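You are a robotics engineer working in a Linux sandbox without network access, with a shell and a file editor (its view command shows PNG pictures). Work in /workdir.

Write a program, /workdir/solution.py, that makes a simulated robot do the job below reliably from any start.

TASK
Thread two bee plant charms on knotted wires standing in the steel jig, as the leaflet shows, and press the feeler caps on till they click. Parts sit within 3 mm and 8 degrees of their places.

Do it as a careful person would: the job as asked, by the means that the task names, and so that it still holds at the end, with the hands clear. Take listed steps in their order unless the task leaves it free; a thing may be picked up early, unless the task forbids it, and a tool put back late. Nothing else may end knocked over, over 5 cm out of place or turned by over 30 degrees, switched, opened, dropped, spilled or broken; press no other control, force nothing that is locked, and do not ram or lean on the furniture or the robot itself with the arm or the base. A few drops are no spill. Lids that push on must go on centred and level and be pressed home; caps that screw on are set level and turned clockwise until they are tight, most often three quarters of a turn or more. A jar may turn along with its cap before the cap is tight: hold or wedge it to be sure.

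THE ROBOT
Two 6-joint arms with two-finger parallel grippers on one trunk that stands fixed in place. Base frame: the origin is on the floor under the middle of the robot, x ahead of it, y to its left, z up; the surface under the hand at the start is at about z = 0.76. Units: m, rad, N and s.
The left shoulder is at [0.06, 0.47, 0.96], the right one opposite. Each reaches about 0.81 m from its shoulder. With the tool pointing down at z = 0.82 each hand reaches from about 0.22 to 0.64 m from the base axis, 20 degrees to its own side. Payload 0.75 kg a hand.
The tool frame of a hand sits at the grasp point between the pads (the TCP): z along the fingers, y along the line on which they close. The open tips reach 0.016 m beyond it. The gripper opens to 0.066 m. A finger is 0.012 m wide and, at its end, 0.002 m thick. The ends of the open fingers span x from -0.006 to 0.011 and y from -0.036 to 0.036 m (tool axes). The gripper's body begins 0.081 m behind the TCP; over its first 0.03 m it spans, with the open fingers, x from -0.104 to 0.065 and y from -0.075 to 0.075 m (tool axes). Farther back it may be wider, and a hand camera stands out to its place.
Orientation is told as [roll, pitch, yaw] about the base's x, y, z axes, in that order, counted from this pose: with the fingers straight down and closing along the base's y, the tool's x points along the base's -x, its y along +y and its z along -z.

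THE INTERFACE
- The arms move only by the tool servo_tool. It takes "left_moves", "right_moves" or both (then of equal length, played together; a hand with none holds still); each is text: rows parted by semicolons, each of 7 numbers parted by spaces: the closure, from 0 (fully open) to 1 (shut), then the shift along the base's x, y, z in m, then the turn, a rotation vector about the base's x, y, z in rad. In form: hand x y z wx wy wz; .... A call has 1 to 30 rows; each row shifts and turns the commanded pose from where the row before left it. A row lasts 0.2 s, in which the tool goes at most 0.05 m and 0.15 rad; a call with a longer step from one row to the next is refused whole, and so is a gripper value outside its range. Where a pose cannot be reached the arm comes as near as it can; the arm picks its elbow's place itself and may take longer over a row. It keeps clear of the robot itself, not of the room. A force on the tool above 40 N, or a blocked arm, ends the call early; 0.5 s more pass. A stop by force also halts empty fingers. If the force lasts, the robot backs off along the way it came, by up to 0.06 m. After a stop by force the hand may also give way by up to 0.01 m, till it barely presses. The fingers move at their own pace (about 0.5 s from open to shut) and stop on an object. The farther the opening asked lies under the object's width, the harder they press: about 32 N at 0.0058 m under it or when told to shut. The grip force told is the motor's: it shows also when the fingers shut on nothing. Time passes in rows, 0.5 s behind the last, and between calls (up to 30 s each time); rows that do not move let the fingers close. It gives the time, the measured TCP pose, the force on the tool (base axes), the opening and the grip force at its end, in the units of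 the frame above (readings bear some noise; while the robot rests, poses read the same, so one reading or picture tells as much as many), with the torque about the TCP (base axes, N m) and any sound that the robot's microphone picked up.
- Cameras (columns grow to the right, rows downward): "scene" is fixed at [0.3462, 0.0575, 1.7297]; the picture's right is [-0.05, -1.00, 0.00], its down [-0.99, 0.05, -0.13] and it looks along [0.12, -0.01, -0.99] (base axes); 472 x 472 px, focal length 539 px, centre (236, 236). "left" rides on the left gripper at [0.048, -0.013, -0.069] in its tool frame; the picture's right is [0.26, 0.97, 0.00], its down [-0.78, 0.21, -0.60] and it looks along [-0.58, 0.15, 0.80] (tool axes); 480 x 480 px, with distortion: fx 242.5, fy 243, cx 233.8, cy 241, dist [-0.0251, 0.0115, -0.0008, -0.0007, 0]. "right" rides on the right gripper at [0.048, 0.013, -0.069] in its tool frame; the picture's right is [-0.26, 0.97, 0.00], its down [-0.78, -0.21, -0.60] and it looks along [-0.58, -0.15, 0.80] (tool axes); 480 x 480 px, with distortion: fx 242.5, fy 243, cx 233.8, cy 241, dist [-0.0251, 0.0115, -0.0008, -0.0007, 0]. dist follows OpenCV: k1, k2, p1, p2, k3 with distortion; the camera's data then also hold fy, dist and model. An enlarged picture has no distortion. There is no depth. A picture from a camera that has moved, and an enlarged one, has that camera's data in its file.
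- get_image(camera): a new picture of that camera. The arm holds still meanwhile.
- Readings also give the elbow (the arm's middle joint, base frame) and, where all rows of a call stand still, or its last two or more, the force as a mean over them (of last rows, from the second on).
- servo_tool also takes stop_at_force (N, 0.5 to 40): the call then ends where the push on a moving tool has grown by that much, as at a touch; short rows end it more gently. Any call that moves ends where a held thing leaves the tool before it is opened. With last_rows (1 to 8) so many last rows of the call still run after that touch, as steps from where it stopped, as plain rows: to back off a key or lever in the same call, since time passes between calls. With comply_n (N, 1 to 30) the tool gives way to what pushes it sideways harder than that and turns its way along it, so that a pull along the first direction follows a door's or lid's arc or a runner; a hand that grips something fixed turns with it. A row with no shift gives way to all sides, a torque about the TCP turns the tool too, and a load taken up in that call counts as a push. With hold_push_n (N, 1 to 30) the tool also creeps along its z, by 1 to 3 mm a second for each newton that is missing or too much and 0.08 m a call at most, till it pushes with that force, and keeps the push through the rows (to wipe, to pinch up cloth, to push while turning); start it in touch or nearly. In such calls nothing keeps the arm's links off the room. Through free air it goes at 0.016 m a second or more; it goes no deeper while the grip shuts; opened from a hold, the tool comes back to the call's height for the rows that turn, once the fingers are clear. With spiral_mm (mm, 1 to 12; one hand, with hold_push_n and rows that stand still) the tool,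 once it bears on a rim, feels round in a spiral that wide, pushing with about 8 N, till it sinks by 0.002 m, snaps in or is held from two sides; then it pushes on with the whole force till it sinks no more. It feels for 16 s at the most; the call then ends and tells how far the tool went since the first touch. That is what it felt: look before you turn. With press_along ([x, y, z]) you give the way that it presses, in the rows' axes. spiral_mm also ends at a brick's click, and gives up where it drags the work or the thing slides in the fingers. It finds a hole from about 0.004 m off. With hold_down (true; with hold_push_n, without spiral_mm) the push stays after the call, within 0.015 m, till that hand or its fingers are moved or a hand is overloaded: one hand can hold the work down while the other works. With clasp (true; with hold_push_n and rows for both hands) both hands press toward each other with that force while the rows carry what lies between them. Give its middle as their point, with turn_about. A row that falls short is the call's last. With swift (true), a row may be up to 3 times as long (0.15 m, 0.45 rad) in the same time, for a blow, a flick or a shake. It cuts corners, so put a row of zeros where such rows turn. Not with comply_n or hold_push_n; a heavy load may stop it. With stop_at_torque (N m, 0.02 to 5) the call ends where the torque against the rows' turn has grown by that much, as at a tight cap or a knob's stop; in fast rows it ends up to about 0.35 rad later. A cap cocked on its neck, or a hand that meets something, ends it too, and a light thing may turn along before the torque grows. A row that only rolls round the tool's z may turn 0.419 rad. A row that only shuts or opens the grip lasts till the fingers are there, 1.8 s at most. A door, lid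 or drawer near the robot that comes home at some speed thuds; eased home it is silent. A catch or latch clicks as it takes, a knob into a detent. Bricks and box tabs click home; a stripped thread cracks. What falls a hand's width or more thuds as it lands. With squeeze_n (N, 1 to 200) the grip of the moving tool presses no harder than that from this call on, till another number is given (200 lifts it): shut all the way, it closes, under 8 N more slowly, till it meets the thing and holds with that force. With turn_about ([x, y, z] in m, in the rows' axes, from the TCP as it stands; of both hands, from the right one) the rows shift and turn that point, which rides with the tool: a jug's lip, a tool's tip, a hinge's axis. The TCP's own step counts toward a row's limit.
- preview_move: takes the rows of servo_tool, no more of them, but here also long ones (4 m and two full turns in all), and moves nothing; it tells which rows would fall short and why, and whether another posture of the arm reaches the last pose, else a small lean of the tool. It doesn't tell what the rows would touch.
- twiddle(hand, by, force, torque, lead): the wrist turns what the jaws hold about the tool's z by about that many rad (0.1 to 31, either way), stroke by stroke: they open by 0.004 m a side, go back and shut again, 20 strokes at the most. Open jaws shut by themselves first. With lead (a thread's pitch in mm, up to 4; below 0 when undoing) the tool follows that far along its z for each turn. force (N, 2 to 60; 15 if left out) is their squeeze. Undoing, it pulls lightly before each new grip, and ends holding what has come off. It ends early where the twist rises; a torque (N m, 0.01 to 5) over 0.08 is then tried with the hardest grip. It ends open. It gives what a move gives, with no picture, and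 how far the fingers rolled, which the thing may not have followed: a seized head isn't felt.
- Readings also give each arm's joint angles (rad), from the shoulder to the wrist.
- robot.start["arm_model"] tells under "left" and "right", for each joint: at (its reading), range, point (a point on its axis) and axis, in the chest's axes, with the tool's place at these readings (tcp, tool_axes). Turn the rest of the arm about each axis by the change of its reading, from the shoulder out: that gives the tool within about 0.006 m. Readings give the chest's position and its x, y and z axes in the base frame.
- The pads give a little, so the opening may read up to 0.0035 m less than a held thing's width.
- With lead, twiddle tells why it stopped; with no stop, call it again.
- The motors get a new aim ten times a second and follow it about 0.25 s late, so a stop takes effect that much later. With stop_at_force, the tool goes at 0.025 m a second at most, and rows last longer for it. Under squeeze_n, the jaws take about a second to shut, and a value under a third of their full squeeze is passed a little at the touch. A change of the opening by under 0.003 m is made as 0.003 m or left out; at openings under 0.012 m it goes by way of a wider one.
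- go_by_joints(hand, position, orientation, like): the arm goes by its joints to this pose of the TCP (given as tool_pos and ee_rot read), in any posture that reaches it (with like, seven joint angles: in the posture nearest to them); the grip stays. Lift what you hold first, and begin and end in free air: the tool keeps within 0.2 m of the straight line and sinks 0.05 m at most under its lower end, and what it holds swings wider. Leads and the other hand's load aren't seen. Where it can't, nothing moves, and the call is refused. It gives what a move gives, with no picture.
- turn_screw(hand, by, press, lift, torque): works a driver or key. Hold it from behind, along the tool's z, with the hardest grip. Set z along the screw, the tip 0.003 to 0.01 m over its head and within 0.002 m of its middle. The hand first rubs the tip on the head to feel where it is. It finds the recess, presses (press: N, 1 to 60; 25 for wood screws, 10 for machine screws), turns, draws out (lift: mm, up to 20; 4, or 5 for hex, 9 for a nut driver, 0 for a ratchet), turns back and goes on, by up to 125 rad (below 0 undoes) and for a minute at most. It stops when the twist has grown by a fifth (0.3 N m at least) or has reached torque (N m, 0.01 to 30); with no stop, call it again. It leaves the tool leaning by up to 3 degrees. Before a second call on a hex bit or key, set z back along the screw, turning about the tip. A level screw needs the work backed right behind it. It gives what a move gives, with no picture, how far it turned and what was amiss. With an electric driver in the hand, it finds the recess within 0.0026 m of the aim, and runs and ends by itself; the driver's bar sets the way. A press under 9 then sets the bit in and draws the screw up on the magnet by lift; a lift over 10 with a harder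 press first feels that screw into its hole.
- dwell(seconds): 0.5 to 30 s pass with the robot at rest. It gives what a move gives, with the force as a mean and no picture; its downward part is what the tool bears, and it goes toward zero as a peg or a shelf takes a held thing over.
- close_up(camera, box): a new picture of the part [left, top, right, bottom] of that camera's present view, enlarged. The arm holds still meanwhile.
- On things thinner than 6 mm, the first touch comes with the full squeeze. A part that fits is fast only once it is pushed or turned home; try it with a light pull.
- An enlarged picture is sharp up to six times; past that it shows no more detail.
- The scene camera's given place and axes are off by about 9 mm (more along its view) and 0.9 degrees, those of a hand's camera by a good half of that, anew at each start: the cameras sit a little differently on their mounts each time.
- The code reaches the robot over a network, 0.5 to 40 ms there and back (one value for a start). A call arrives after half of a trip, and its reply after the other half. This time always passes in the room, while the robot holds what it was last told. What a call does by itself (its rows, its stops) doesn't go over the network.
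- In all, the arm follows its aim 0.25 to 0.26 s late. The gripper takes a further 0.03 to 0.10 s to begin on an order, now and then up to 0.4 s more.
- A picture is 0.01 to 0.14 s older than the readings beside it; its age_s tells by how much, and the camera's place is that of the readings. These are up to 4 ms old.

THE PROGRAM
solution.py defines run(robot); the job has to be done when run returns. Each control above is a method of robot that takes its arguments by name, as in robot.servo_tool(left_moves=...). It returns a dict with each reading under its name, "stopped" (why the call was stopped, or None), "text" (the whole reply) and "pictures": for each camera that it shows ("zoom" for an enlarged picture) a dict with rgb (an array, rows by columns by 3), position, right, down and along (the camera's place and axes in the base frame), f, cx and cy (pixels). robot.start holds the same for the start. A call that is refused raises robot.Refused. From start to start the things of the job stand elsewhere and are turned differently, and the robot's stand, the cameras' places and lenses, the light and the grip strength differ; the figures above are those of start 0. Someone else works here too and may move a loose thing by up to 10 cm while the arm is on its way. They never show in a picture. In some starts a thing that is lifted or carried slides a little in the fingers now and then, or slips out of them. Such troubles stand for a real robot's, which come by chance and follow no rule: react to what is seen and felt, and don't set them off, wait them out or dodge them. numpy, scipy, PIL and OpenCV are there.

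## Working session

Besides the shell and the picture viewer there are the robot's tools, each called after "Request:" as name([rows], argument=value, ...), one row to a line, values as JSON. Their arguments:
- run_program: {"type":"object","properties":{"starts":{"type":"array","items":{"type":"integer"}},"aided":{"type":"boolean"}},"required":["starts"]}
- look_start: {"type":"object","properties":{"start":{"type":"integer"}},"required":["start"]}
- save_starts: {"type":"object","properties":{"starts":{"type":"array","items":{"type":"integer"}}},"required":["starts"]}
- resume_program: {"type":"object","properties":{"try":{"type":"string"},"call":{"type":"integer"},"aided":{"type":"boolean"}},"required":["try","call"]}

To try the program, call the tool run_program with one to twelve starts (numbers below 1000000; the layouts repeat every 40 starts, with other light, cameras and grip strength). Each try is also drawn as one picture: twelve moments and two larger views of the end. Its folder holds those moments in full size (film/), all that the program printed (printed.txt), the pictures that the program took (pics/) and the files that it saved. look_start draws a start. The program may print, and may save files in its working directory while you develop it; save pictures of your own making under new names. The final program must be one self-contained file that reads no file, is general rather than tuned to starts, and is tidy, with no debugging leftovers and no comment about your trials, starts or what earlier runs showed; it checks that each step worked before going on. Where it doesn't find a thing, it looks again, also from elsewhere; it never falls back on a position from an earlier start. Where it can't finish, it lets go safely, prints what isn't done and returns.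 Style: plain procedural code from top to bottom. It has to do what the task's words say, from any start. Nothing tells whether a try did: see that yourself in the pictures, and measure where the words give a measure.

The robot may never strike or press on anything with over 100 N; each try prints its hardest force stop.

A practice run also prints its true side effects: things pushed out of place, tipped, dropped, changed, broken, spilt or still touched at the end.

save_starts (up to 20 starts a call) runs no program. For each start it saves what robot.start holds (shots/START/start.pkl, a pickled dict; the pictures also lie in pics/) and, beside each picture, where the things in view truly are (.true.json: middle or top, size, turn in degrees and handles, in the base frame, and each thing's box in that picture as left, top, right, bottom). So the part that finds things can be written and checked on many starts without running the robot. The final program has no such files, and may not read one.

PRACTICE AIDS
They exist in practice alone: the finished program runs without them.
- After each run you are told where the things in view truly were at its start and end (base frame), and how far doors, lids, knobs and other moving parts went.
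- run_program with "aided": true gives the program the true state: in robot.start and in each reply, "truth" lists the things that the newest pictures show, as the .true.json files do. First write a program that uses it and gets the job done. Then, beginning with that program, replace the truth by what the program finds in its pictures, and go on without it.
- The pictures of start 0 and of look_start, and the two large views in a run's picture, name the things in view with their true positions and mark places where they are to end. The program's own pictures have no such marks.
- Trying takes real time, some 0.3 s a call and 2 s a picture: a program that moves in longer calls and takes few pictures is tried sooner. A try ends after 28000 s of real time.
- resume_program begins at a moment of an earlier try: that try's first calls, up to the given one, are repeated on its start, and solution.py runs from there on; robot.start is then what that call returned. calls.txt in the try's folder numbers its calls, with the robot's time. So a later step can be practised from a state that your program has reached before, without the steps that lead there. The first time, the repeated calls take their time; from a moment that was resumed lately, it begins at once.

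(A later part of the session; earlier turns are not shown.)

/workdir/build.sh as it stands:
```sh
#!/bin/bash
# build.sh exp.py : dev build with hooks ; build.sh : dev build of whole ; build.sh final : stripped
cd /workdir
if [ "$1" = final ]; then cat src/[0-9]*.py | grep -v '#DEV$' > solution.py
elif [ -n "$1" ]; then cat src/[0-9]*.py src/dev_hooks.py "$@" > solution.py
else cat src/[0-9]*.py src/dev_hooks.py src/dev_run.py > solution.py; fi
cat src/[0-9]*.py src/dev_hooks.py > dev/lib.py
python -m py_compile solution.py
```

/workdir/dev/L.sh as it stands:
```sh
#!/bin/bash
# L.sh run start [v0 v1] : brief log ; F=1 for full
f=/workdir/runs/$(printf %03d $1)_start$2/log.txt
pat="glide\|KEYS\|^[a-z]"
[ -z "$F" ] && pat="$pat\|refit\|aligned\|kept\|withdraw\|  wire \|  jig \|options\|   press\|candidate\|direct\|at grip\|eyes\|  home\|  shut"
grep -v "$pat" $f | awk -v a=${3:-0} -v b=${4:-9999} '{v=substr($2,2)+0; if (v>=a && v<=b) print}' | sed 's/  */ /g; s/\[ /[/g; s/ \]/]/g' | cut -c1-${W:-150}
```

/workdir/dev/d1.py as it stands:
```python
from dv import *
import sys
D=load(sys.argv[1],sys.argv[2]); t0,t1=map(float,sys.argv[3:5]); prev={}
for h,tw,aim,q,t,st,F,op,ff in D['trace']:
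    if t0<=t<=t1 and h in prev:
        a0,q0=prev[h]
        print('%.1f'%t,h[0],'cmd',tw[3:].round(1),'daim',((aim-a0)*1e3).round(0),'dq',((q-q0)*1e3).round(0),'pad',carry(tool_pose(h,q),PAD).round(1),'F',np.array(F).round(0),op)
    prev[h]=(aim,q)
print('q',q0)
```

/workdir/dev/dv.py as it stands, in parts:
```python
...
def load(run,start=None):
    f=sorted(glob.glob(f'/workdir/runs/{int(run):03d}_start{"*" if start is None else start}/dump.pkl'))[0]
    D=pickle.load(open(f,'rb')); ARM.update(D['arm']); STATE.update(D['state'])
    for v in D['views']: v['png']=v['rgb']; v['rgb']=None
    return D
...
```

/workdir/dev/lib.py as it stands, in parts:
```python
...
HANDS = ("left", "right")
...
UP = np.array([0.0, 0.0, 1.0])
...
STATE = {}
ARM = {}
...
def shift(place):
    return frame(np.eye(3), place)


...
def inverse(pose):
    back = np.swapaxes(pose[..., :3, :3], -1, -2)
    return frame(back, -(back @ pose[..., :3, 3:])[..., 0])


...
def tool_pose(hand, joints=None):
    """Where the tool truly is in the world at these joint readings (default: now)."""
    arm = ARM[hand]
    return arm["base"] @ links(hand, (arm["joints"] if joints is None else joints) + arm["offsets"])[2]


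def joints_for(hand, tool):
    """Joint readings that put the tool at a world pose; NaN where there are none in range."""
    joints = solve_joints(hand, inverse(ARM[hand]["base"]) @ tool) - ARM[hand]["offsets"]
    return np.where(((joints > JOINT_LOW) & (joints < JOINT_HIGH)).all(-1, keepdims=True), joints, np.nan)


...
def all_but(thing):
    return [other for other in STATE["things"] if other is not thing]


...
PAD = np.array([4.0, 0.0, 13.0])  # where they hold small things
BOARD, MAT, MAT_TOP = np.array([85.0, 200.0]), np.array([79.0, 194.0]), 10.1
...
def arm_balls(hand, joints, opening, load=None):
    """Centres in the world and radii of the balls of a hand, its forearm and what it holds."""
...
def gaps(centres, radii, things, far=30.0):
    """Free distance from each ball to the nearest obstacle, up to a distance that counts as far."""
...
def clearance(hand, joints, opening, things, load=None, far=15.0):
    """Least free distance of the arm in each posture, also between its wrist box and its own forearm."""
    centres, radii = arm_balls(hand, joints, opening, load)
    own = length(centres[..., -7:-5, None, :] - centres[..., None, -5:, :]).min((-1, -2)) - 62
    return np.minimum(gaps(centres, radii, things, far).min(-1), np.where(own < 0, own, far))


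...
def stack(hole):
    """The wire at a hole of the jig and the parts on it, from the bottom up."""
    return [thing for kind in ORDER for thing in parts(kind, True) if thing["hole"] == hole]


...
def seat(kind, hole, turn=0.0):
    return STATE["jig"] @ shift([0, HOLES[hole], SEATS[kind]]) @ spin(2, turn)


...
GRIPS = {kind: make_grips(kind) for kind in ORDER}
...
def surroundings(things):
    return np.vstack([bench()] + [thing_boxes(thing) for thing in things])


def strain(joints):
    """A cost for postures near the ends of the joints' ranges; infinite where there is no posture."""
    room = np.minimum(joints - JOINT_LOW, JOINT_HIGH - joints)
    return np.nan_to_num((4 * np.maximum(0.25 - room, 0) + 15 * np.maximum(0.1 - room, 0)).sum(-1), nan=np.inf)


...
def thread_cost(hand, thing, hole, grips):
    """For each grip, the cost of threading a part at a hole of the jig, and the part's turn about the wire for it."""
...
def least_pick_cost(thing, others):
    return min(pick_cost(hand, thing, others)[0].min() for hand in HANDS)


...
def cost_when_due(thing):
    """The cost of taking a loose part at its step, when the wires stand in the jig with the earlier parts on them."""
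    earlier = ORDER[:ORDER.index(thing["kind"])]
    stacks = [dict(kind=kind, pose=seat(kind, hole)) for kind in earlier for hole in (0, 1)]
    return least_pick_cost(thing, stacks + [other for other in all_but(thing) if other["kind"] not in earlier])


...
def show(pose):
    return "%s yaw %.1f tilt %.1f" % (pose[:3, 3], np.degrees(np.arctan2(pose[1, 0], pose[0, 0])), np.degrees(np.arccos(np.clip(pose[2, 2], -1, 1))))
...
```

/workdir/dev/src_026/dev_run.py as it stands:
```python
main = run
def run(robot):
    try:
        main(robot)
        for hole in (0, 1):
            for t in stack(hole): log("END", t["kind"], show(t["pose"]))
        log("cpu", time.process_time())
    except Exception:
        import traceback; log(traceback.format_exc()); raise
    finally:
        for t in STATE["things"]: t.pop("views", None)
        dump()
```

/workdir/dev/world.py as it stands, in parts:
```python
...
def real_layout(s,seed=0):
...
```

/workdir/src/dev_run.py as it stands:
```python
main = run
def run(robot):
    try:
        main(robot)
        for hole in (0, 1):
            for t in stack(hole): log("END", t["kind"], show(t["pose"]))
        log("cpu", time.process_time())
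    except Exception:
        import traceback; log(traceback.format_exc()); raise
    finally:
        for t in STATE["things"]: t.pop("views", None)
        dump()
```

```bash
cd /workdir/dev; cat world.py; cat p4.py; cat dv.py | head -30
```

```text
import json,glob
from lib import *
import lib
lib.log=lambda *a:None
AB={'striped body bead':'body','eyelet with wings':'wings','eyed head bead':'head','feeler cap':'cap'}
def layout(s,seed=0):
    R=np.random.default_rng(seed*100+s); T={}
    for f in glob.glob(f'/workdir/shots/{s}/pics/*.true.json'):
        for t in json.load(open(f))['things']: T[(t['name'],tuple(t['centre']))]=t
    yb=[t['centre'][1] for t in T.values() if t['name']=='pin board'][0]*1e3
    STATE.clear(); STATE.update(things=[],jig=shift([10,0,0]),heard='')
    for h in HANDS:
        ARM[h]=dict(base=shift([-495,-yb,-760]),offsets=np.zeros(6),closure=0.,held=None,sweep=[],play=PLAY.copy(),opening=66.)
        r=np.array([0.26*SIDE[h],0.97,0]); d=np.array([-0.78,0.21*SIDE[h],-0.6]); a=np.array([-0.58,0.15*SIDE[h],0.8])
        u,_,v=np.linalg.svd(np.array([r,d,a]).T); ARM[h]['mount']=frame(u@v,[48,-13*SIDE[h],-69])
        ARM[h]['joints']=joints_for(h,pointing(np.multiply(PARK,[1,SIDE[h],1]),0,0))
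    th=[dict(kind='wire',pose=shift([54,y,133.3]),doubt=0) for y in (95,-95)]+[dict(kind=k,pose=shift([-50,y*sg,z]),doubt=0) for k,y,z in (('tail',105,20.3),('collar',155,19.7)) for sg in (1,-1)]
    for t in T.values():
        if t['name'] not in AB: continue
        k=AB[t['name']]; c=np.array(t['centre'])*1e3-[495,yb,760]; yaw=np.radians(t['yaw']); tilt=t['tilt']; sg=R.choice([-1,1])
        floor=10.1*(c[2]>11.5)
        if k=='body': P=shift([*c[:2],c[2]+.3])@spin(2,R.uniform(0,6.28))@spin(1,np.radians(tilt))
        elif k=='head': P=shift([*c[:2],c[2]+.3])@spin(2,R.uniform(0,6.28))@spin(1,np.radians(tilt))@spin(2,R.uniform(0,6.28))
        elif k=='cap':
            P=spin(2,yaw-np.pi/2)@spin(1,sg*np.radians(tilt))@spin(2,sg*(0.85 if tilt<90 else 0)); P=shift(c)@P@shift([0,0,-6.3]); P[2,3]=floor+(6.8 if tilt>90 else 6.1)
        else:
            if tilt<45: P=spin(2,yaw-np.pi/2)@spin(0,sg*np.radians(tilt))
            else: P=spin(2,yaw-np.pi/2)@spin(1,sg*np.radians(tilt))@spin(2,R.choice([-1,1])*0.13)
            P=shift(c)@P@shift([0,0,-3]); P[2,3]=max(P[2,3],floor+4.6)
        th.append(dict(kind=k,pose=tidy_pose(k,P),doubt=0,tilt=tilt))
    STATE['things']=th
    return th
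def real_layout(s,seed=0):
    th=layout(s,seed); real=[]
    fs=glob.glob(f'/workdir/runs/025_start{s}/dump.pkl')
    if fs: real=[(t['kind'],t['pose']) for t in pickle.load(open(fs[0],'rb'))['state']['things']]
    for k in ('cap','wings','head','body'): real+=[(k,f['pose']) for st,v,f in pickle.load(open(f'/workdir/dev/fits_{k}.pkl','rb')) if st==s]
    for t in th[6:]:
        for k,P in real:
            if k==t['kind'] and length(P[:3,3]-t['pose'][:3,3])<15 and abs(abs(P[2,2])-abs(t['pose'][2,2]))<0.4:
                P=P.copy(); low=carry(P,np.vstack([p[0] for p in SHAPES[k]['pieces']]))
                P[2,3]-=np.clip((low[:,2]-10.1*(np.abs(low[:,:2])<BOARD-2).all(1)).min(),-1.5,1.5)
                t.update(pose=tidy_pose(k,P),real=True)
    return th
from world import *
import sys,time,lib
CASES=[(0,93,49),(1,94,129),(6,93,133),(7,94,-160),(8,98,64),(12,77,25),(16,93,-38),(18,96,130),(9,95,None),(6,-92,26)]
for s,x,y in CASES:
    th=real_layout(s); c=[t for t in th[6:] if abs(t['pose'][0,3]-x)<5 and (y is None or abs(t['pose'][1,3]-y)<6)]
    if not c: continue
    thing=c[0]; kind=thing['kind']; G=GRIPS[kind]; P=thing['pose']
    print('==',s,kind,'real' if thing.get('real') else 'syn',P[:3,3],'z',P[:3,2],'y',P[:3,1],'yb',ARM['left']['base'][1,3])
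    rest=[t for t in th[2:] if t is not thing]
    own=np.vstack([frills(kind,P)])
    for hand in HANDS:
      for w in np.unique(G['width']):
        out=[]
        for name,others in (('none',rest),('blocks',rest+th[:2])):
          things=np.vstack([surroundings(others),own]); row=[]
          for pad in ((0,0,.5),(2,0,.3),(-2,0,.3),(3.5,0,1.5),(-3.5,0,1.5),(5,0,1.5),(-5,0,1.5)):
            tools=P@inverse(shift(pad)@G['grip'][G['width']==w]); tools=tools[(tools[:,2,2]<.1)&(abs(tools[:,2,1])<.5)]
            J=np.array([joints_for(hand,shift(l*UP)@tools) for l in (0,5,12,22,35)]); ok=~np.isnan(J).any((0,2))
            row.append(clearance(hand,J[:,ok],w+3.5,things).min(0).max() if ok.any() else -99)
          out.append(np.round([row[0],max(row[1:3]),max(row[3:5]),max(row[5:])],1))
        if max(out[0])>-4: print('   ',hand,'w',w,'none',out[0],'blocks',out[1])
from lib import *
import glob
def load(run,start=None):
    f=sorted(glob.glob(f'/workdir/runs/{int(run):03d}_start{"*" if start is None else start}/dump.pkl'))[0]
    D=pickle.load(open(f,'rb')); ARM.update(D['arm']); STATE.update(D['state'])
    for v in D['views']: v['png']=v['rgb']; v['rgb']=None
    return D
def V(D,n):
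    v=dict(D['views'][n]); v['rgb']=np.float32(cv2.imdecode(v['png'],1)); v['slopes']=tone_slopes(v['rgb'],1.1); v.setdefault('slack',0.5); return v
def img(v,gamma=1): return np.ascontiguousarray(np.uint8(255*(v['rgb'][...,::-1]/255)**gamma))
def dots(im,uv,col=(0,0,255),r=1):
    for u in np.reshape(uv,(-1,2)):
        if np.isfinite(u).all() and abs(u).max()<5000: cv2.circle(im,tuple(np.int32(u*16)),r*16 if r>=1 else int(r*16),col,-1,cv2.LINE_AA,4)
def sheet(ims,n=4,labels=None,flip=True,size=480,f='/workdir/dev/m.png'):
    W=np.zeros((size*((len(ims)+n-1)//n),size*min(n,len(ims)),3),'uint8')
    for k,i in enumerate(ims):
        i=cv2.resize(i,(size,size),interpolation=cv2.INTER_AREA); i=np.ascontiguousarray(i[::-1,::-1]) if flip else i
        if labels is not None: cv2.putText(i,str(labels[k]),(3,14),0,0.45,(0,0,0),3); cv2.putText(i,str(labels[k]),(3,14),0,0.45,(0,255,255),1)
        W[size*(k//n):size*(k//n+1),size*(k%n):size*(k%n+1)]=i
    cv2.imwrite(f,W)
def rect(v,origin,ex,ez,half,size=640,gamma=0.8,step=2):
    g=(np.arange(size)+0.5)/size*2*half-half
    P=origin+g[None,:,None]*ex-g[:,None,None]*ez
    im=sample(v['rgb'],project(v,P)); im=np.ascontiguousarray(np.uint8(255*(im[...,::-1].clip(0,255)/255)**gamma))
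    for a in range(-int(half)//step*step,int(half)+1,step):
        for b in range(-int(half)//step*step,int(half)+1,step):
            cv2.circle(im,(int((a+half)/2/half*size),int((b+half)/2/half*size)),2 if a==0 or b==0 else 1,(0,0,255) if a%10 or b%10 else (0,255,0),-1)
    return im
if __name__=='__main__':
    import sys
```

```bash
cd /workdir/dev; cat > c1.py <<'E'
from dv import *
import lib; lib.log=lambda *a:None
D=load(27,4)
cap=[t for t in STATE['things'] if t['kind']=='cap' and 'hole' not in t][0]
for n in (374,381,388,395,402):
    v=D['views'][n]; kind,pose,_,_=v['marks'][0]
    hand='right'; g=inverse(tool_pose(hand,v['arms'][hand][0]))@pose
    print(n,'place',g[:3,3]-PAD,'z',g[:3,2],'y',g[:3,1],v['arms'][hand][1])
    things=surroundings([o for o in all_but(cap) if (o['kind'],o.get('hole'))!=('wire',1)])
    for turn in (0,np.pi):
        tools=np.array([shift(l*UP)@seat('cap',1,turn)@inverse(g) for l in (-1,8,17,27)])
        J=joints_for(hand,tools); 
        if np.isnan(J).all(): continue
        print('   turn',turn,tools[0,:3,2],J[0],strain(J),clearance(hand,np.nan_to_num(J),14,things))
        c,r=arm_balls(hand,J[0],14); gg=gaps(c,r,things); k=gg.argmin(); print('      ball',k,c[k],r[k],gg[k])
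c,t=thread_cost('right',cap,1,GRIPS['cap']); k=np.argsort(c)[:12]
for i in k: g=GRIPS['cap']['grip'][i]; print(c[i].round(2),GRIPS['cap']['cost'][i],g[:3,3]-PAD,'z',g[:3,2],'y',g[:3,1],(seat('cap',1,t[i])@inverse(g))[:3,2])
print(np.isfinite(c).sum())
for t in stack(1): print(t['kind'],show(t['pose']),t['doubt'])
E
python c1.py
```

```text
374 place [-2.15 -0.36  0.3 ] z [-0.95 -0.   -0.31] y [-0.  1.  0.] 10.1
   turn 0 [ 0.95  0.   -0.31] [ 1.09  0.92  1.11 -1.45  1.04  1.97] [0. 0. 0. 0.] [-0.2   7.11 15.   15.  ]
      ball 7 [  9.65 -42.66 125.96] 0.8860000000000003 -0.20277864
381 place [-2.28  0.14  0.34] z [-0.93  0.01 -0.36] y [-0.02  1.    0.08] 10.1
   turn 0 [ 0.93  0.08 -0.36] [ 1.07  0.85  1.21 -1.44  0.93  1.96] [0. 0. 0. 0.] [ 0.01  7.08 15.   15.  ]
      ball 7 [  9.86 -43.09 125.77] 0.8860000000000003 0.0069090724
388 place [-1.96  0.04 -0.16] z [-0.93  0.01 -0.38] y [-0.    1.    0.04] 10.1
   turn 0 [ 0.92  0.04 -0.38] [ 1.07  0.88  1.15 -1.38  0.97  1.92] [0. 0. 0. 0.] [-0.07  7.1  15.   15.  ]
      ball 7 [  9.95 -42.95 125.85] 0.8860000000000003 -0.069696724
395 place [-2.41 -0.06 -0.31] z [-0.93  0.01 -0.38] y [-0.05 -0.99  0.11] 10.1
   turn 3.141592653589793 [ 0.92 -0.11 -0.38] [ 1.1   0.99  0.91 -1.26  1.16  1.82] [0.3  0.24 0.18 0.12] [-0.12  6.8  15.   15.  ]
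      ball 7 [  8.68 -42.88 125.41] 0.8860000000000003 -0.11554557
402 place [-2.11 -0.26 -0.33] z [-0.92  0.   -0.4 ] y [ 0. -1. -0.] 10.1
   turn 3.141592653589793 [ 0.92  0.   -0.4 ] [ 1.08  0.9   1.08 -1.3   1.01  1.85] [0. 0. 0. 0.] [-0.24  6.95 15.   15.  ]
      ball 7 [  9.59 -42.76 125.74] 0.8860000000000003 -0.23691636
0.89 0.0 [-0.16  0.   -0.12] z [-0.79  0.   -0.61] y [ 0.61 -0.1  -0.79] [ 0.08  0.79 -0.61]
0.89 0.0 [-0.17  0.   -0.1 ] z [-0.87  0.   -0.5 ] y [ 0.5  -0.1  -0.86] [ 0.09  0.86 -0.5 ]
0.89 0.0 [-0.18  0.   -0.08] z [-0.92  0.   -0.38] y [ 0.38 -0.1  -0.92] [ 0.1   0.92 -0.38]
0.89 0.0 [-0.14  0.   -0.14] z [-0.71  0.   -0.71] y [ 0.7 -0.1 -0.7] [ 0.07  0.7  -0.71]
0.89 0.0 [-0.16  0.   -0.12] z [-0.79  0.   -0.61] y [-0.61 -0.1   0.79] [-0.08  0.79 -0.61]
0.89 0.0 [-0.17  0.   -0.1 ] z [-0.87  0.   -0.5 ] y [-0.5  -0.1   0.86] [-0.09  0.86 -0.5 ]
0.89 0.0 [-0.17  0.   -0.1 ] z [-0.87  0.   -0.5 ] y [-0.5   0.1   0.86] [ 0.09  0.86 -0.5 ]
0.89 0.0 [-0.18  0.   -0.08] z [-0.92  0.   -0.38] y [-0.38  0.1   0.92] [ 0.1   0.92 -0.38]
0.89 0.0 [-0.18  0.   -0.08] z [-0.92  0.   -0.38] y [ 0.36 -0.31 -0.88] [ 0.29  0.88 -0.38]
0.89 0.0 [-0.17  0.   -0.1 ] z [-0.87  0.   -0.5 ] y [ 0.5   0.1  -0.86] [-0.09  0.86 -0.5 ]
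0.89 0.0 [-0.14  0.   -0.14] z [-0.71  0.   -0.71] y [-0.7  0.1  0.7] [ 0.07  0.7  -0.71]
0.89 0.0 [-0.18  0.   -0.08] z [-0.92  0.   -0.38] y [-0.36  0.31  0.88] [ 0.29  0.88 -0.38]
282
wire [  8.56 -36.37 135.29] yaw -0.0 tilt 0.8 0
tail [  9.02 -35.65  73.4 ] yaw -0.4 tilt 0.8 0
body [  8.91 -35.83  89.39] yaw -6.7 tilt 0.8 0
collar [  8.79 -36.01 104.29] yaw 0.4 tilt 0.8 0
wings [  8.74 -36.1  112.29] yaw 0.3 tilt 0.8 0
head [ 10.62 -37.3  122.04] yaw -0.9 tilt 1.4 0
```

```bash
cd /workdir; ./build.sh; cd dev; time python p4.py; cat p3.py; ls ../shots
```

```text
== 0 wings real [93.   48.79  7.22] z [ 0.89  0.35 -0.31] y [-0.33  0.94  0.11] yb -50.0
    left w 7 none [-3.5 -2.9 -2.6 -2.1] blocks [-10.3  -8.8  -7.8  -9. ]
    left w 8 none [-2.1 -1.1 -0.4  0.6] blocks [-17.6 -16.8 -16.8 -16.1]
    left w 16 none [-3.7 -3.1 -1.4 -0.8] blocks [-13.  -12.  -10.5 -11. ]
    left w 17 none [-2.8 -1.8 -0.6  0.4] blocks [-6.1 -6.2 -5.7 -5.6]
    left w 18 none [-2.9 -2.1 -0.4  0.4] blocks [-12.2 -11.7 -11.5 -11.7]
== 1 cap real [ 94.35 129.5    5.64] z [-0.15  0.99  0.05] y [ 0.79  0.15 -0.59] yb 50.0
    left w 11 none [-3.7 -3.4 -3.  -2.1] blocks [-3.7 -3.4 -3.  -2.1]
    left w 13 none [-2.1 -1.3  0.2  1.1] blocks [-2.1 -1.3  0.2  1.1]
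== 6 wings real [ 93.06 133.41   4.74] z [ 1.    0.05 -0.01] y [-0.05  0.99 -0.16] yb 50.0
    left w 8 none [-4.4 -3.6 -2.9 -2.8] blocks [-4.7 -3.6 -2.9 -2.8]
    left w 17 none [-4.  -3.5 -3.6 -3.7] blocks [-4.  -3.5 -3.6 -3.7]
    left w 55 none [-4.1 -3.8 -2.3 -1.6] blocks [-14.3 -14.7 -15.4 -15.2]
== 7 wings real [  94.52 -159.7     6.41] z [ 0.72  0.67 -0.18] y [-0.65  0.74  0.17] yb -50.0
    right w 7 none [-2.4 -2.4 -1.1 -0.8] blocks [-2.4 -2.4 -1.1 -0.8]
    right w 55 none [-3.8 -3.3 -1.5 -0.3] blocks [-3.8 -3.3 -1.5 -0.3]
== 8 body syn [98.  64.   7.3] z [-0.99  0.08 -0.09] y [0.08 1.   0.  ] yb 50.0
    left w 15 none [-2.2 -1.3  0.5  1.3] blocks [-14.3 -13.9 -12.  -10.9]
    right w 15 none [-2.2 -3.4 -3.3 -4.1] blocks [-4.3 -3.9 -3.3 -4.1]
== 12 wings syn [77.74 25.44 15.15] z [-0.25  0.19  0.95] y [-0.76  0.57 -0.31] yb 50.0
    left w 9 none [-3.1 -1.3  0.5  1.9] blocks [ -9.5 -10.9 -10.9 -10.9]
== 16 wings syn [ 93.25 -38.63   6.03] z [ 0.92  0.21 -0.34] y [ 0.18 -0.98 -0.12] yb 50.0
    right w 55 none [-3.3 -2.9 -1.3 -0.7] blocks [-10.5  -8.5  -7.5  -6.1]
== 18 cap real [ 95.92 129.64   5.89] z [-0.69 -0.71  0.13] y [-0.39  0.51  0.76] yb 50.0
    left w 11 none [-2.5 -3.  -2.2 -1.4] blocks [-2.5 -3.  -2.2 -1.4]
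    left w 13 none [-1.2 -0.7  0.9  1.5] blocks [-1.3 -1.6 -0.1  0.5]
== 9 cap real [  93.98 -147.78    5.96] z [ 0.19 -0.97  0.16] y [-0.6   0.01  0.8 ] yb -50.0
    right w 11 none [-4.  -4.2 -3.8 -3.3] blocks [-4.  -4.2 -3.8 -3.3]
    right w 13 none [-3.7 -2.7 -2.  -1.4] blocks [-3.7 -2.7 -2.  -1.4]
== 6 wings real [-91.79  25.83   6.52] z [-0.9  -0.27 -0.34] y [-0.24  0.96 -0.11] yb 50.0
    left w 7 none [-3.  -3.  -2.5 -2.6] blocks [-3.  -3.  -2.5 -2.6]
    left w 8 none [-1.4 -1.3 -0.7 -0.7] blocks [-1.4 -1.3 -0.7 -0.7]
    left w 16 none [-3.9 -3.4 -2.6 -2.1] blocks [-3.9 -3.4 -2.6 -2.1]
    left w 17 none [-2.8 -3.  -1.6 -0.9] blocks [-2.8 -3.  -1.6 -0.9]
    left w 18 none [-2.  -2.  -0.7 -0.1] blocks [-2.  -2.  -0.7 -0.1]
    left w 55 none [-1.3 -1.5 -0.2  0.6] blocks [-1.3 -1.5 -0.2  0.6]
    right w 7 none [-3.5 -3.5 -2.7 -2.5] blocks [-3.5 -3.5 -2.7 -2.5]
    right w 8 none [-1.4 -1.3 -0.7 -0.5] blocks [-1.4 -1.3 -0.7 -0.5]
    right w 16 none [-4.  -3.6 -3.2 -2.9] blocks [-4.  -3.6 -3.2 -2.9]
    right w 17 none [-2.8 -3.  -1.4 -0.6] blocks [-2.8 -3.  -1.4 -0.6]
    right w 18 none [-1.6 -1.8 -0.6  0.3] blocks [-1.6 -1.8 -0.6  0.3]
    right w 55 none [-1.3 -1.5 -0.2  0.2] blocks [-1.3 -1.5 -0.2  0.2]
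from world import *
import sys,time
for s in eval(sys.argv[1]):
    th=real_layout(s); STATE['capped']=[]
    for thing in th[6:]:
        t0=time.time(); c=cost_when_due(thing)
        if c<=AWKWARD: continue
        out='%d %s %s due %.1f'%(s,thing['kind'],show(thing['pose']),c)
        for k in range(4):
            now=least_pick_cost(thing,all_but(thing)); out+=' | now %.1f'%now
            if now<=AWKWARD+k: break
            p=choose_push(thing)
            if p is None: out+=' NO PUSH'; break
            thing['pose']=p[4]; out+=' push %s %.1f way %s -> %s'%(p[1],p[0],p[3][:2].round(),p[4][:2,3].round())
        print(out,'t %.0f'%(time.time()-t0),flush=True)
        if now<8: thing['pose']=shift([-300,0,0])@thing['pose']
0
1
10
11
12
13
14
15
16
17
18
19
2
3
4
5
6
7
8
9
real	0m7.150s
user	0m6.755s
sys	0m0.352s
```

View /workdir/runs/027_start3/film.png

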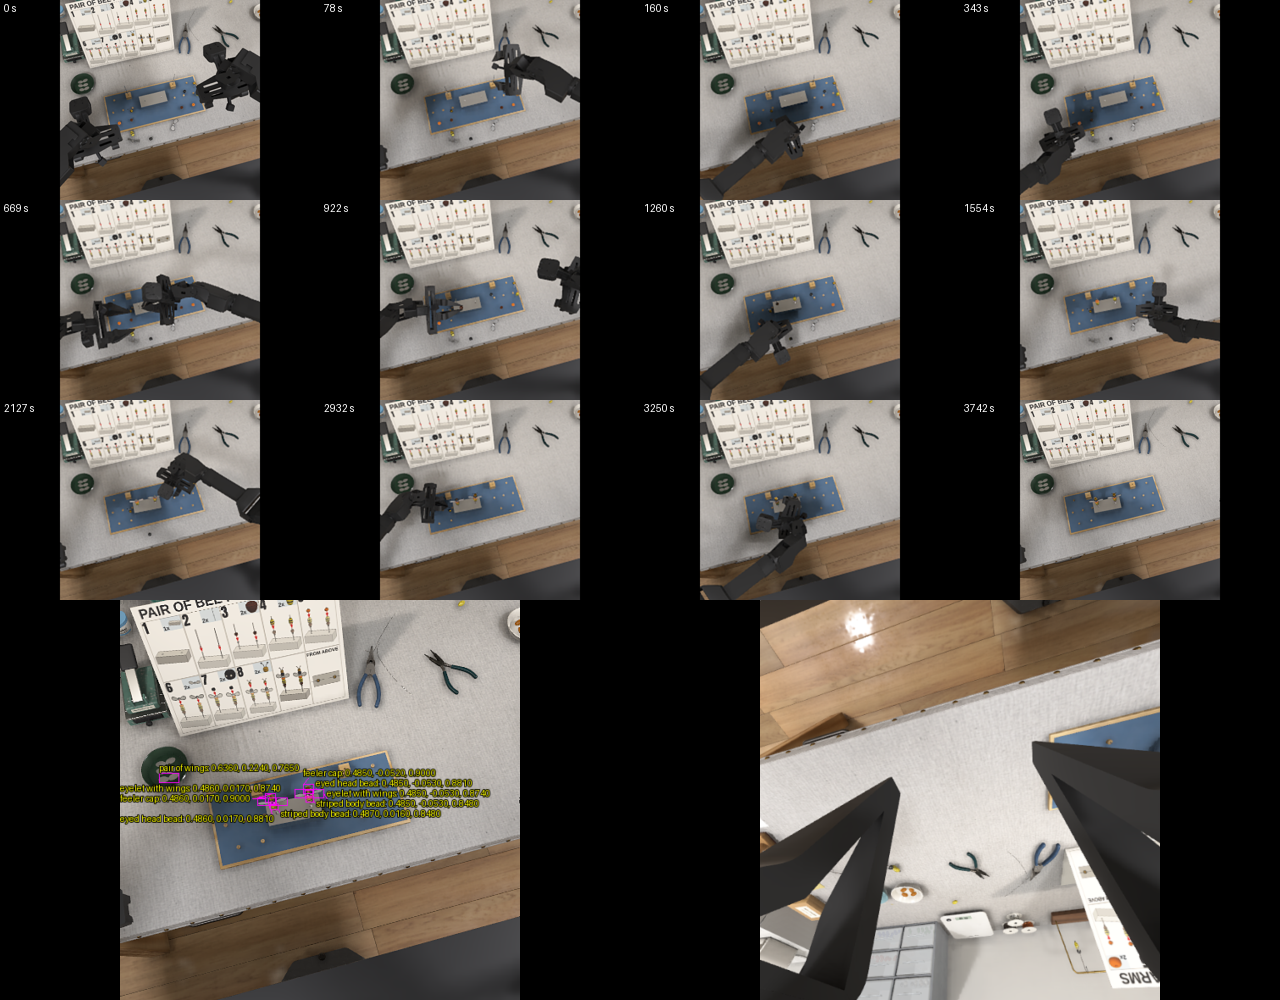

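```bash
cd /workdir/dev; cat > p5.py <<'E'
from world import *
import sys
for s in eval(sys.argv[1]):
    th=real_layout(s); STATE['capped']=[]
    base=ARM['left']['base'].copy()
    for thing in th[6:]:
        c=cost_when_due(thing)
        if c<=2.5: continue
        P=thing['pose']; out='%2d %-5s %s tilt %3.0f yb %3.0f due %.1f'%(s,thing['kind'],P[:3,3].round(),np.degrees(np.arccos(P[2,2])),-base[1,3],c)
        sg=np.sign(P[0,3]); keep=[t['pose'] for t in th]
        for d in (0,15,30):
            for h in HANDS: ARM[h]['base']=shift([sg*d,0,0])@base
            for t,p in zip(th,keep):
                t['pose']=shift([sg*d,0,0])@p if (np.abs(p[:2,3])>BOARD).any() else p
            rest=[t for t in th[2:] if t is not thing]; W=lambda h:dict(kind='wire',pose=seat('wire',h))
            a=least_pick_cost(thing,rest+th[:2]); b=min(least_pick_cost(thing,rest+[th[w],W(h)]) for w in (0,1) for h in (0,1)); c=least_pick_cost(thing,rest+[W(0),W(1)])
            out+=' | d%d %.1f %.1f %.1f'%(d,a,b,c)
        for h in HANDS: ARM[h]['base']=base
        for t,p in zip(th,keep): t['pose']=p
        print(out,flush=True)
E
(python p5.py "range(0,20,2)" > a.txt &  python p5.py "range(1,20,2)" > b.txt; wait); sort -n a.txt b.txt
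```

```text
 0 wings [93. 49.  7.] tilt 108 yb  50 due inf | d0 inf inf inf | d15 inf 2.4 2.4 | d30 4.6 2.0 2.0
 1 cap   [ 94. 130.   6.] tilt  87 yb -50 due inf | d0 inf inf inf | d15 1.7 1.7 1.7 | d30 1.8 1.8 1.8
 2 wings [-94. -14.   5.] tilt 111 yb -50 due 4.5 | d0 4.5 4.5 4.5 | d15 3.4 3.4 3.4 | d30 3.4 3.4 3.4
 4 head  [104.  31.   6.] tilt 179 yb  50 due inf | d0 2.7 1.1 2.1 | d15 1.1 1.1 1.1 | d30 1.1 1.1 1.1
 5 cap   [ 36. 207.   6.] tilt 105 yb -50 due 2.5 | d0 2.5 2.5 2.5 | d15 2.5 2.5 2.5 | d30 2.5 2.5 2.5
 5 wings [68. 28. 16.] tilt   0 yb -50 due inf | d0 2.4 inf inf | d15 2.1 3.1 inf | d30 1.6 1.6 inf
 6 cap   [ 81. -52.  16.] tilt 105 yb -50 due 3.2 | d0 2.1 1.3 1.3 | d15 2.0 1.1 1.1 | d30 1.8 1.1 1.1
 6 wings [ 93. 133.   5.] tilt  90 yb -50 due inf | d0 inf inf inf | d15 3.7 3.7 3.7 | d30 4.4 4.4 4.4
 6 wings [-92.  26.   7.] tilt 110 yb -50 due inf | d0 inf inf inf | d15 2.0 2.0 2.0 | d30 2.0 2.0 2.0
 7 wings [  95. -160.    6.] tilt 100 yb  50 due inf | d0 inf inf inf | d15 6.9 6.9 6.9 | d30 6.9 6.9 6.9
 8 body  [98. 64.  7.] tilt  95 yb -50 due inf | d0 inf inf inf | d15 inf 7.1 7.1 | d30 inf 4.0 4.0
 9 cap   [  94. -148.    6.] tilt  81 yb  50 due inf | d0 inf inf inf | d15 1.8 1.8 1.8 | d30 1.8 1.8 1.8
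 9 head  [ 69. -15.  16.] tilt   1 yb  50 due inf | d0 2.1 3.6 inf | d15 1.2 2.2 inf | d30 0.9 1.6 inf
10 wings [-117.    8.    5.] tilt 116 yb -50 due 3.4 | d0 3.4 3.4 3.4 | d15 3.4 3.4 3.4 | d30 3.4 3.4 3.4
11 wings [ 76. -23.  15.] tilt   2 yb  50 due inf | d0 1.7 inf inf | d15 1.5 3.1 inf | d30 1.3 1.6 inf
12 wings [  -7. -232.    5.] tilt 116 yb -50 due 3.4 | d0 3.4 3.4 3.4 | d15 3.4 3.4 3.4 | d30 3.4 3.4 3.4
12 wings [78. 25. 15.] tilt  18 yb -50 due inf | d0 inf inf inf | d15 inf 5.5 inf | d30 inf 4.0 inf
13 head  [70.  3. 16.] tilt   0 yb -50 due inf | d0 1.3 2.8 inf | d15 1.0 1.4 inf | d30 0.8 1.0 inf
15 cap   [ 75. -24.  16.] tilt 112 yb -50 due inf | d0 2.7 0.9 3.7 | d15 1.0 0.7 3.5 | d30 0.7 0.6 2.8
16 wings [ 93. -39.   6.] tilt 110 yb -50 due inf | d0 inf inf inf | d15 inf inf inf | d30 inf inf inf
18 cap   [ 96. 130.   6.] tilt  83 yb -50 due inf | d0 inf inf inf | d15 3.8 3.8 3.8 | d30 4.6 4.5 4.5
19 wings [-92.  -0.   7.] tilt 107 yb  50 due 3.4 | d0 3.4 3.4 3.4 | d15 1.2 1.2 1.2 | d30 1.2 1.2 1.2
```

```bash
cd /workdir/dev; python - <<'E'
import json,glob
T={}
for f in glob.glob('/workdir/shots/0/pics/*.true.json'):
    for t in json.load(open(f))['things']: T[(t['name'],tuple(t['centre']))]=t
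for t in T.values(): print({k:v for k,v in t.items() if k in('name','centre','size','top','yaw')})
E
python d1.py 27 11 283 310 | cut -c1-200; F=1 W=200 ./L.sh 27 2 225 240 | grep "grasp\|LOST\|shut\|at grip\|studied"; python dv.py 27 11 "range(33,39)" 0.85 320
```

```text
{'name': 'knotted twin wire', 'centre': [0.548, 0.146, 0.832], 'size': [0.005, 0.005, 0.121], 'yaw': -90.0}
{'name': 'tail bead', 'centre': [0.445, 0.155, 0.78], 'size': [0.012, 0.012, 0.01], 'yaw': -90.0}
{'name': 'striped body bead', 'centre': [0.553, -0.17, 0.771], 'size': [0.014, 0.014, 0.022], 'yaw': -106.0}
{'name': 'collar bead', 'centre': [0.445, 0.205, 0.779], 'size': [0.014, 0.014, 0.008], 'yaw': -90.0}
{'name': 'eyelet with wings', 'centre': [0.421, -0.001, 0.778], 'size': [0.056, 0.009, 0.018], 'yaw': -169.0}
{'name': 'eyed head bead', 'centre': [0.355, 0.081, 0.766], 'size': [0.014, 0.014, 0.012], 'yaw': -43.0}
{'name': 'knotted twin wire', 'centre': [0.548, -0.046, 0.832], 'size': [0.005, 0.005, 0.121], 'yaw': -90.0}
{'name': 'tail bead', 'centre': [0.445, -0.055, 0.78], 'size': [0.012, 0.012, 0.01], 'yaw': -90.0}
{'name': 'striped body bead', 'centre': [0.493, 0.274, 0.771], 'size': [0.014, 0.014, 0.022], 'yaw': 19.0}
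{'name': 'collar bead', 'centre': [0.445, -0.105, 0.779], 'size': [0.014, 0.014, 0.008], 'yaw': -90.0}
{'name': 'eyelet with wings', 'centre': [0.59, 0.099, 0.766], 'size': [0.056, 0.009, 0.018], 'yaw': -70.0}
{'name': 'eyed head bead', 'centre': [0.367, 0.092, 0.766], 'size': [0.014, 0.014, 0.012], 'yaw': 104.0}
{'name': 'feeler cap', 'centre': [0.349, 0.015, 0.764], 'size': [0.02, 0.011, 0.024], 'yaw': 159.0}
{'name': 'feeler cap', 'centre': [0.372, -0.019, 0.764], 'size': [0.02, 0.011, 0.024], 'yaw': -105.0}
{'name': 'threading jig', 'centre': [0.505, 0.05, 0.784], 'size': [0.11, 0.048, 0.028], 'yaw': -90.0}
{'name': 'pin board', 'centre': [0.495, 0.05, 0.777], 'size': [0.4, 0.17, 0.034], 'yaw': -90.0}
283.9 l cmd [-0.6  0.4 -0.6] daim [ 0. -3.  8. -1. -5.  2.] dq [-0.  0. -0. -0. -0. -0.] pad [ 77.  -23.7  20.6] F [-2.  2.  1.  0.  0. -0.] 66.0
285.6 l cmd [0. 0. 0.] daim [ 0.  0.  0.  0.  1. -0.] dq [-0.  1. -1.  0.  0. -2.] pad [ 77.1 -23.7  20.5] F [-1.  1.  3.  0.  0.  0.] 54.800000000000004
286.6 l cmd [ 0.9 -1.2  3.4] daim [  0.   3. -18.   3.  15.  -4.] dq [ -0.   4. -12.   1.  12.  -5.] pad [ 77.5 -23.7  21.3] F [-7.  6.  1. -0. -0. -0.] 54.800000000000004
287.5 l cmd [ 0.3 -0.3  3. ] daim [ 0.  2. -8.  3.  9. -3.] dq [-0. -0. -6.  2.  7. -2.] pad [ 77.8 -23.8  23.1] F [-6.  4.  1. -0. -0.  0.] 54.800000000000004
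288.4 l cmd [-0.1  0.   2.6] daim [ 0. -5. -2.  2.  6. -2.] dq [-0.  1. -6.  2.  7. -2.] pad [ 77.9 -23.7  24.1] F [-5.  5.  1. -0. -0. -0.] 54.800000000000004
289.4 l cmd [ 0.3 -0.3  2.4] daim [-0. -1. -7.  2.  8. -4.] dq [ -0.  -0. -10.   2.   9.  -2.] pad [ 78.6 -24.3  27.1] F [-5.  5.  0. -0. -0. -0.] 54.800000000000004
290.5 l cmd [ 0.6 -0.7  5.3] daim [  0.  -3. -14.   4.  16.  -6.] dq [ 0.  1. -6.  1. 10. -3.] pad [ 78.2 -23.9  27.8] F [-1. -0. -1. -0. -0. -0.] 54.800000000000004
291.5 l cmd [ 0.  -0.2  3. ] daim [ 0. -3. -5.  1.  7. -2.] dq [ 0. -1.  1. -0.  5.  0.] pad [ 77.6 -23.1  27.6] F [-0.  0.  0.  0.  0.  0.] 54.800000000000004
292.4 l cmd [-0.2  0.1  2. ] daim [ 0. -4.  2. -0.  2. -0.] dq [-0. -0. -0.  0. -0. -0.] pad [ 77.7 -23.1  27.8] F [ 1. -1. -1. -0. -0. -0.] 54.800000000000004
293.3 l cmd [ 0.4 -0.3  2.1] daim [-0.  0. -8.  1.  6. -2.] dq [-0. -0. -1.  0.  4. -0.] pad [ 77.5 -22.6  27.9] F [ 0.  1. -2. -0. -0. -0.] 54.800000000000004
294.3 l cmd [-0.3 -0.2  1.8] daim [ 1. -3.  1. -0.  3.  1.] dq [-0. -0.  0.  0.  2.  0.] pad [ 77.4 -22.3  27.9] F [-0.  0. -1. -0. -0.  0.] 54.800000000000004
295.2 l cmd [ 0.2 -0.3  1.8] daim [ 0.  0. -5.  1.  6. -1.] dq [  0.  -0. -10.  -0.  10.  -0.] pad [ 78.1 -22.5  30.9] F [ 0. -0. -1.  0. -0. -0.] 54.800000000000004
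297.3 l cmd [-1.5  1.2 29.1] daim [ -4. -44.  59.   9. -14. -13.] dq [ -2. -65.  45.  13.  -8. -18.] pad [ 77.1 -23.2  57.6] F [-1.  1. -0. -0. -0.  0.] 38.0
298.4 l cmd [0. 0. 0.] daim [0. 0. 0. 0. 0. 0.] dq [ 0.  0. -0.  1. -0.  0.] pad [ 76.9 -23.5  57.5] F [ 2. -3. -0.  0.  0. -0.] 66.0
300.3 l cmd [-11.7   1.3  34.9] daim [  20.  -79.   33.  -30.   63. -446.] dq [  12.  -55.   21.  -11.   70. -461.] pad [ 67.6 -17.   80.4] F [ 8. -6. -2.  0.  0.  0.] 66.0
306.0 l cmd [ 69.5 106.6 -31.1] daim [ -411.    56.    77.   987.   -20. -2420.] dq [ -402.    35.    67.   962.     2. -2397.] pad [135.8  79.5  64.6] F [-1.  0.  1.  0.  0. -0.] 66.0
q [ 0.76  0.95  0.83 -0.21  0.92  0.11]
2276.7 v227 at grip [-0.49 0.24 0.01] [-3.5, -6.3, 0.8]
2337.7 v231 at grip [-0.23 1.4 0.35] [0.3, -0.5, 1.9]
2354.2 v232 at grip [0.46 0.03 0.59] [-2.4, -2.6, 0.7]
2388.5 v234 grasp wings right [-99.39 37.68 5.34] yaw -80.4 tilt 90.4 width 18 open 27 cost 1.0 tool z [-0.02 0.14 -0.99] x [0.21 -0.97 -0.15]
2407.8 v236 at grip [-0.42 0.56 0.81] [0.4, -1.0, 0.4]
2409.2 v236 shut 17.0 11.9
2437.7 v239 studied [-52.09 52.45 211.15] yaw -130.5 tilt 106.4 [-0.25 1.9 3.44 0.64 0.98 0.54] [0.7 0.62 0.87] 226 [44. 20. 7. 14. 5. 23. 28. 39. 46.]
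```

View /workdir/dev/m.png

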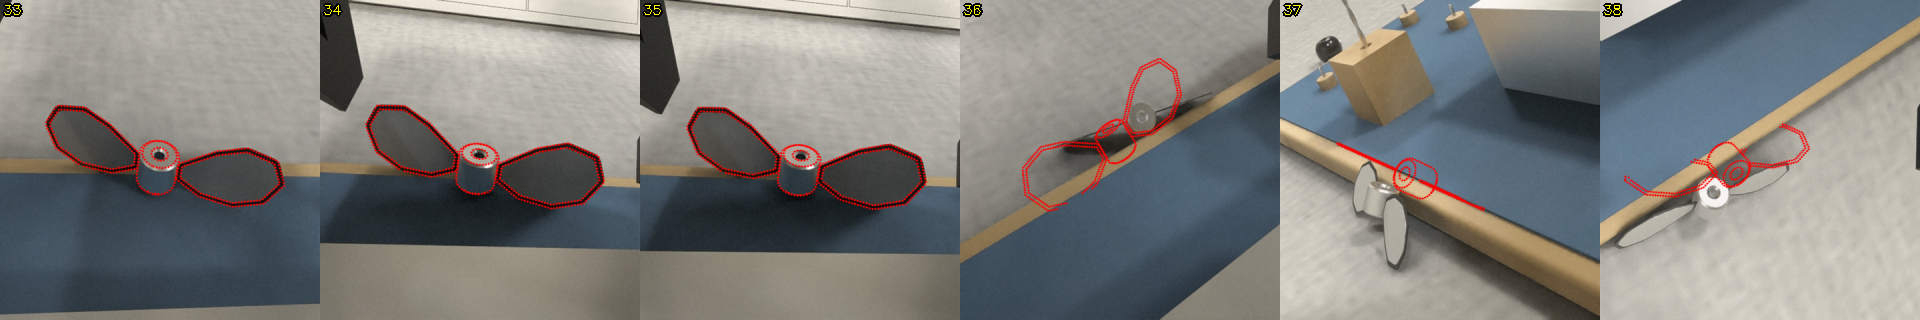

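```bash
cd /workdir; grep -H "LOST\|thud'" runs/02[67]_*/log.txt | cut -c1-120; grep -h "grasp wings" runs/02[67]_*/log.txt | awk '{for(i=1;i<=NF;i++) if($i=="width") print $(i+1)}' | sort | uniq -c; ls runs/027_start5/film; python - <<'E'
import cv2,glob,numpy as np
fs=sorted(glob.glob('/workdir/runs/027_start5/film/*'))
a=cv2.imread('/workdir/runs/027_start5/film.png'); print(a.shape)
b=cv2.resize(a[600:1000,120:520],(1000,1000),interpolation=cv2.INTER_CUBIC)
m=cv2.imread('/workdir/runs/027_start5/map9.png'); m=cv2.resize(m[::-1,::-1],(900,420),interpolation=cv2.INTER_NEAREST)
W=np.zeros((1000,1900,3),np.uint8); W[:,:1000]=b; W[:420,1000:]=m
cv2.imwrite('/workdir/dev/m.png',W)
E
```

```text
runs/027_start11/log.txt: 297.3 v36 LOST wings 38.0
runs/027_start2/log.txt:1925.6 v194 LOST wings 28.8
runs/027_start5/log.txt:1330.2 v148 KEYS {'heard': 'thud'}
runs/027_start5/log.txt:1330.2 v148 TEXT ['heard: thud']
      7 18
      4 55
      6 9
00_0s.png
01_50s.png
02_111s.png
03_219s.png
04_357s.png
05_555s.png
06_812s.png
07_1003s.png
08_1234s.png
09_1607s.png
10_1991s.png
11_2371s.png
(1000, 1280, 3)
```

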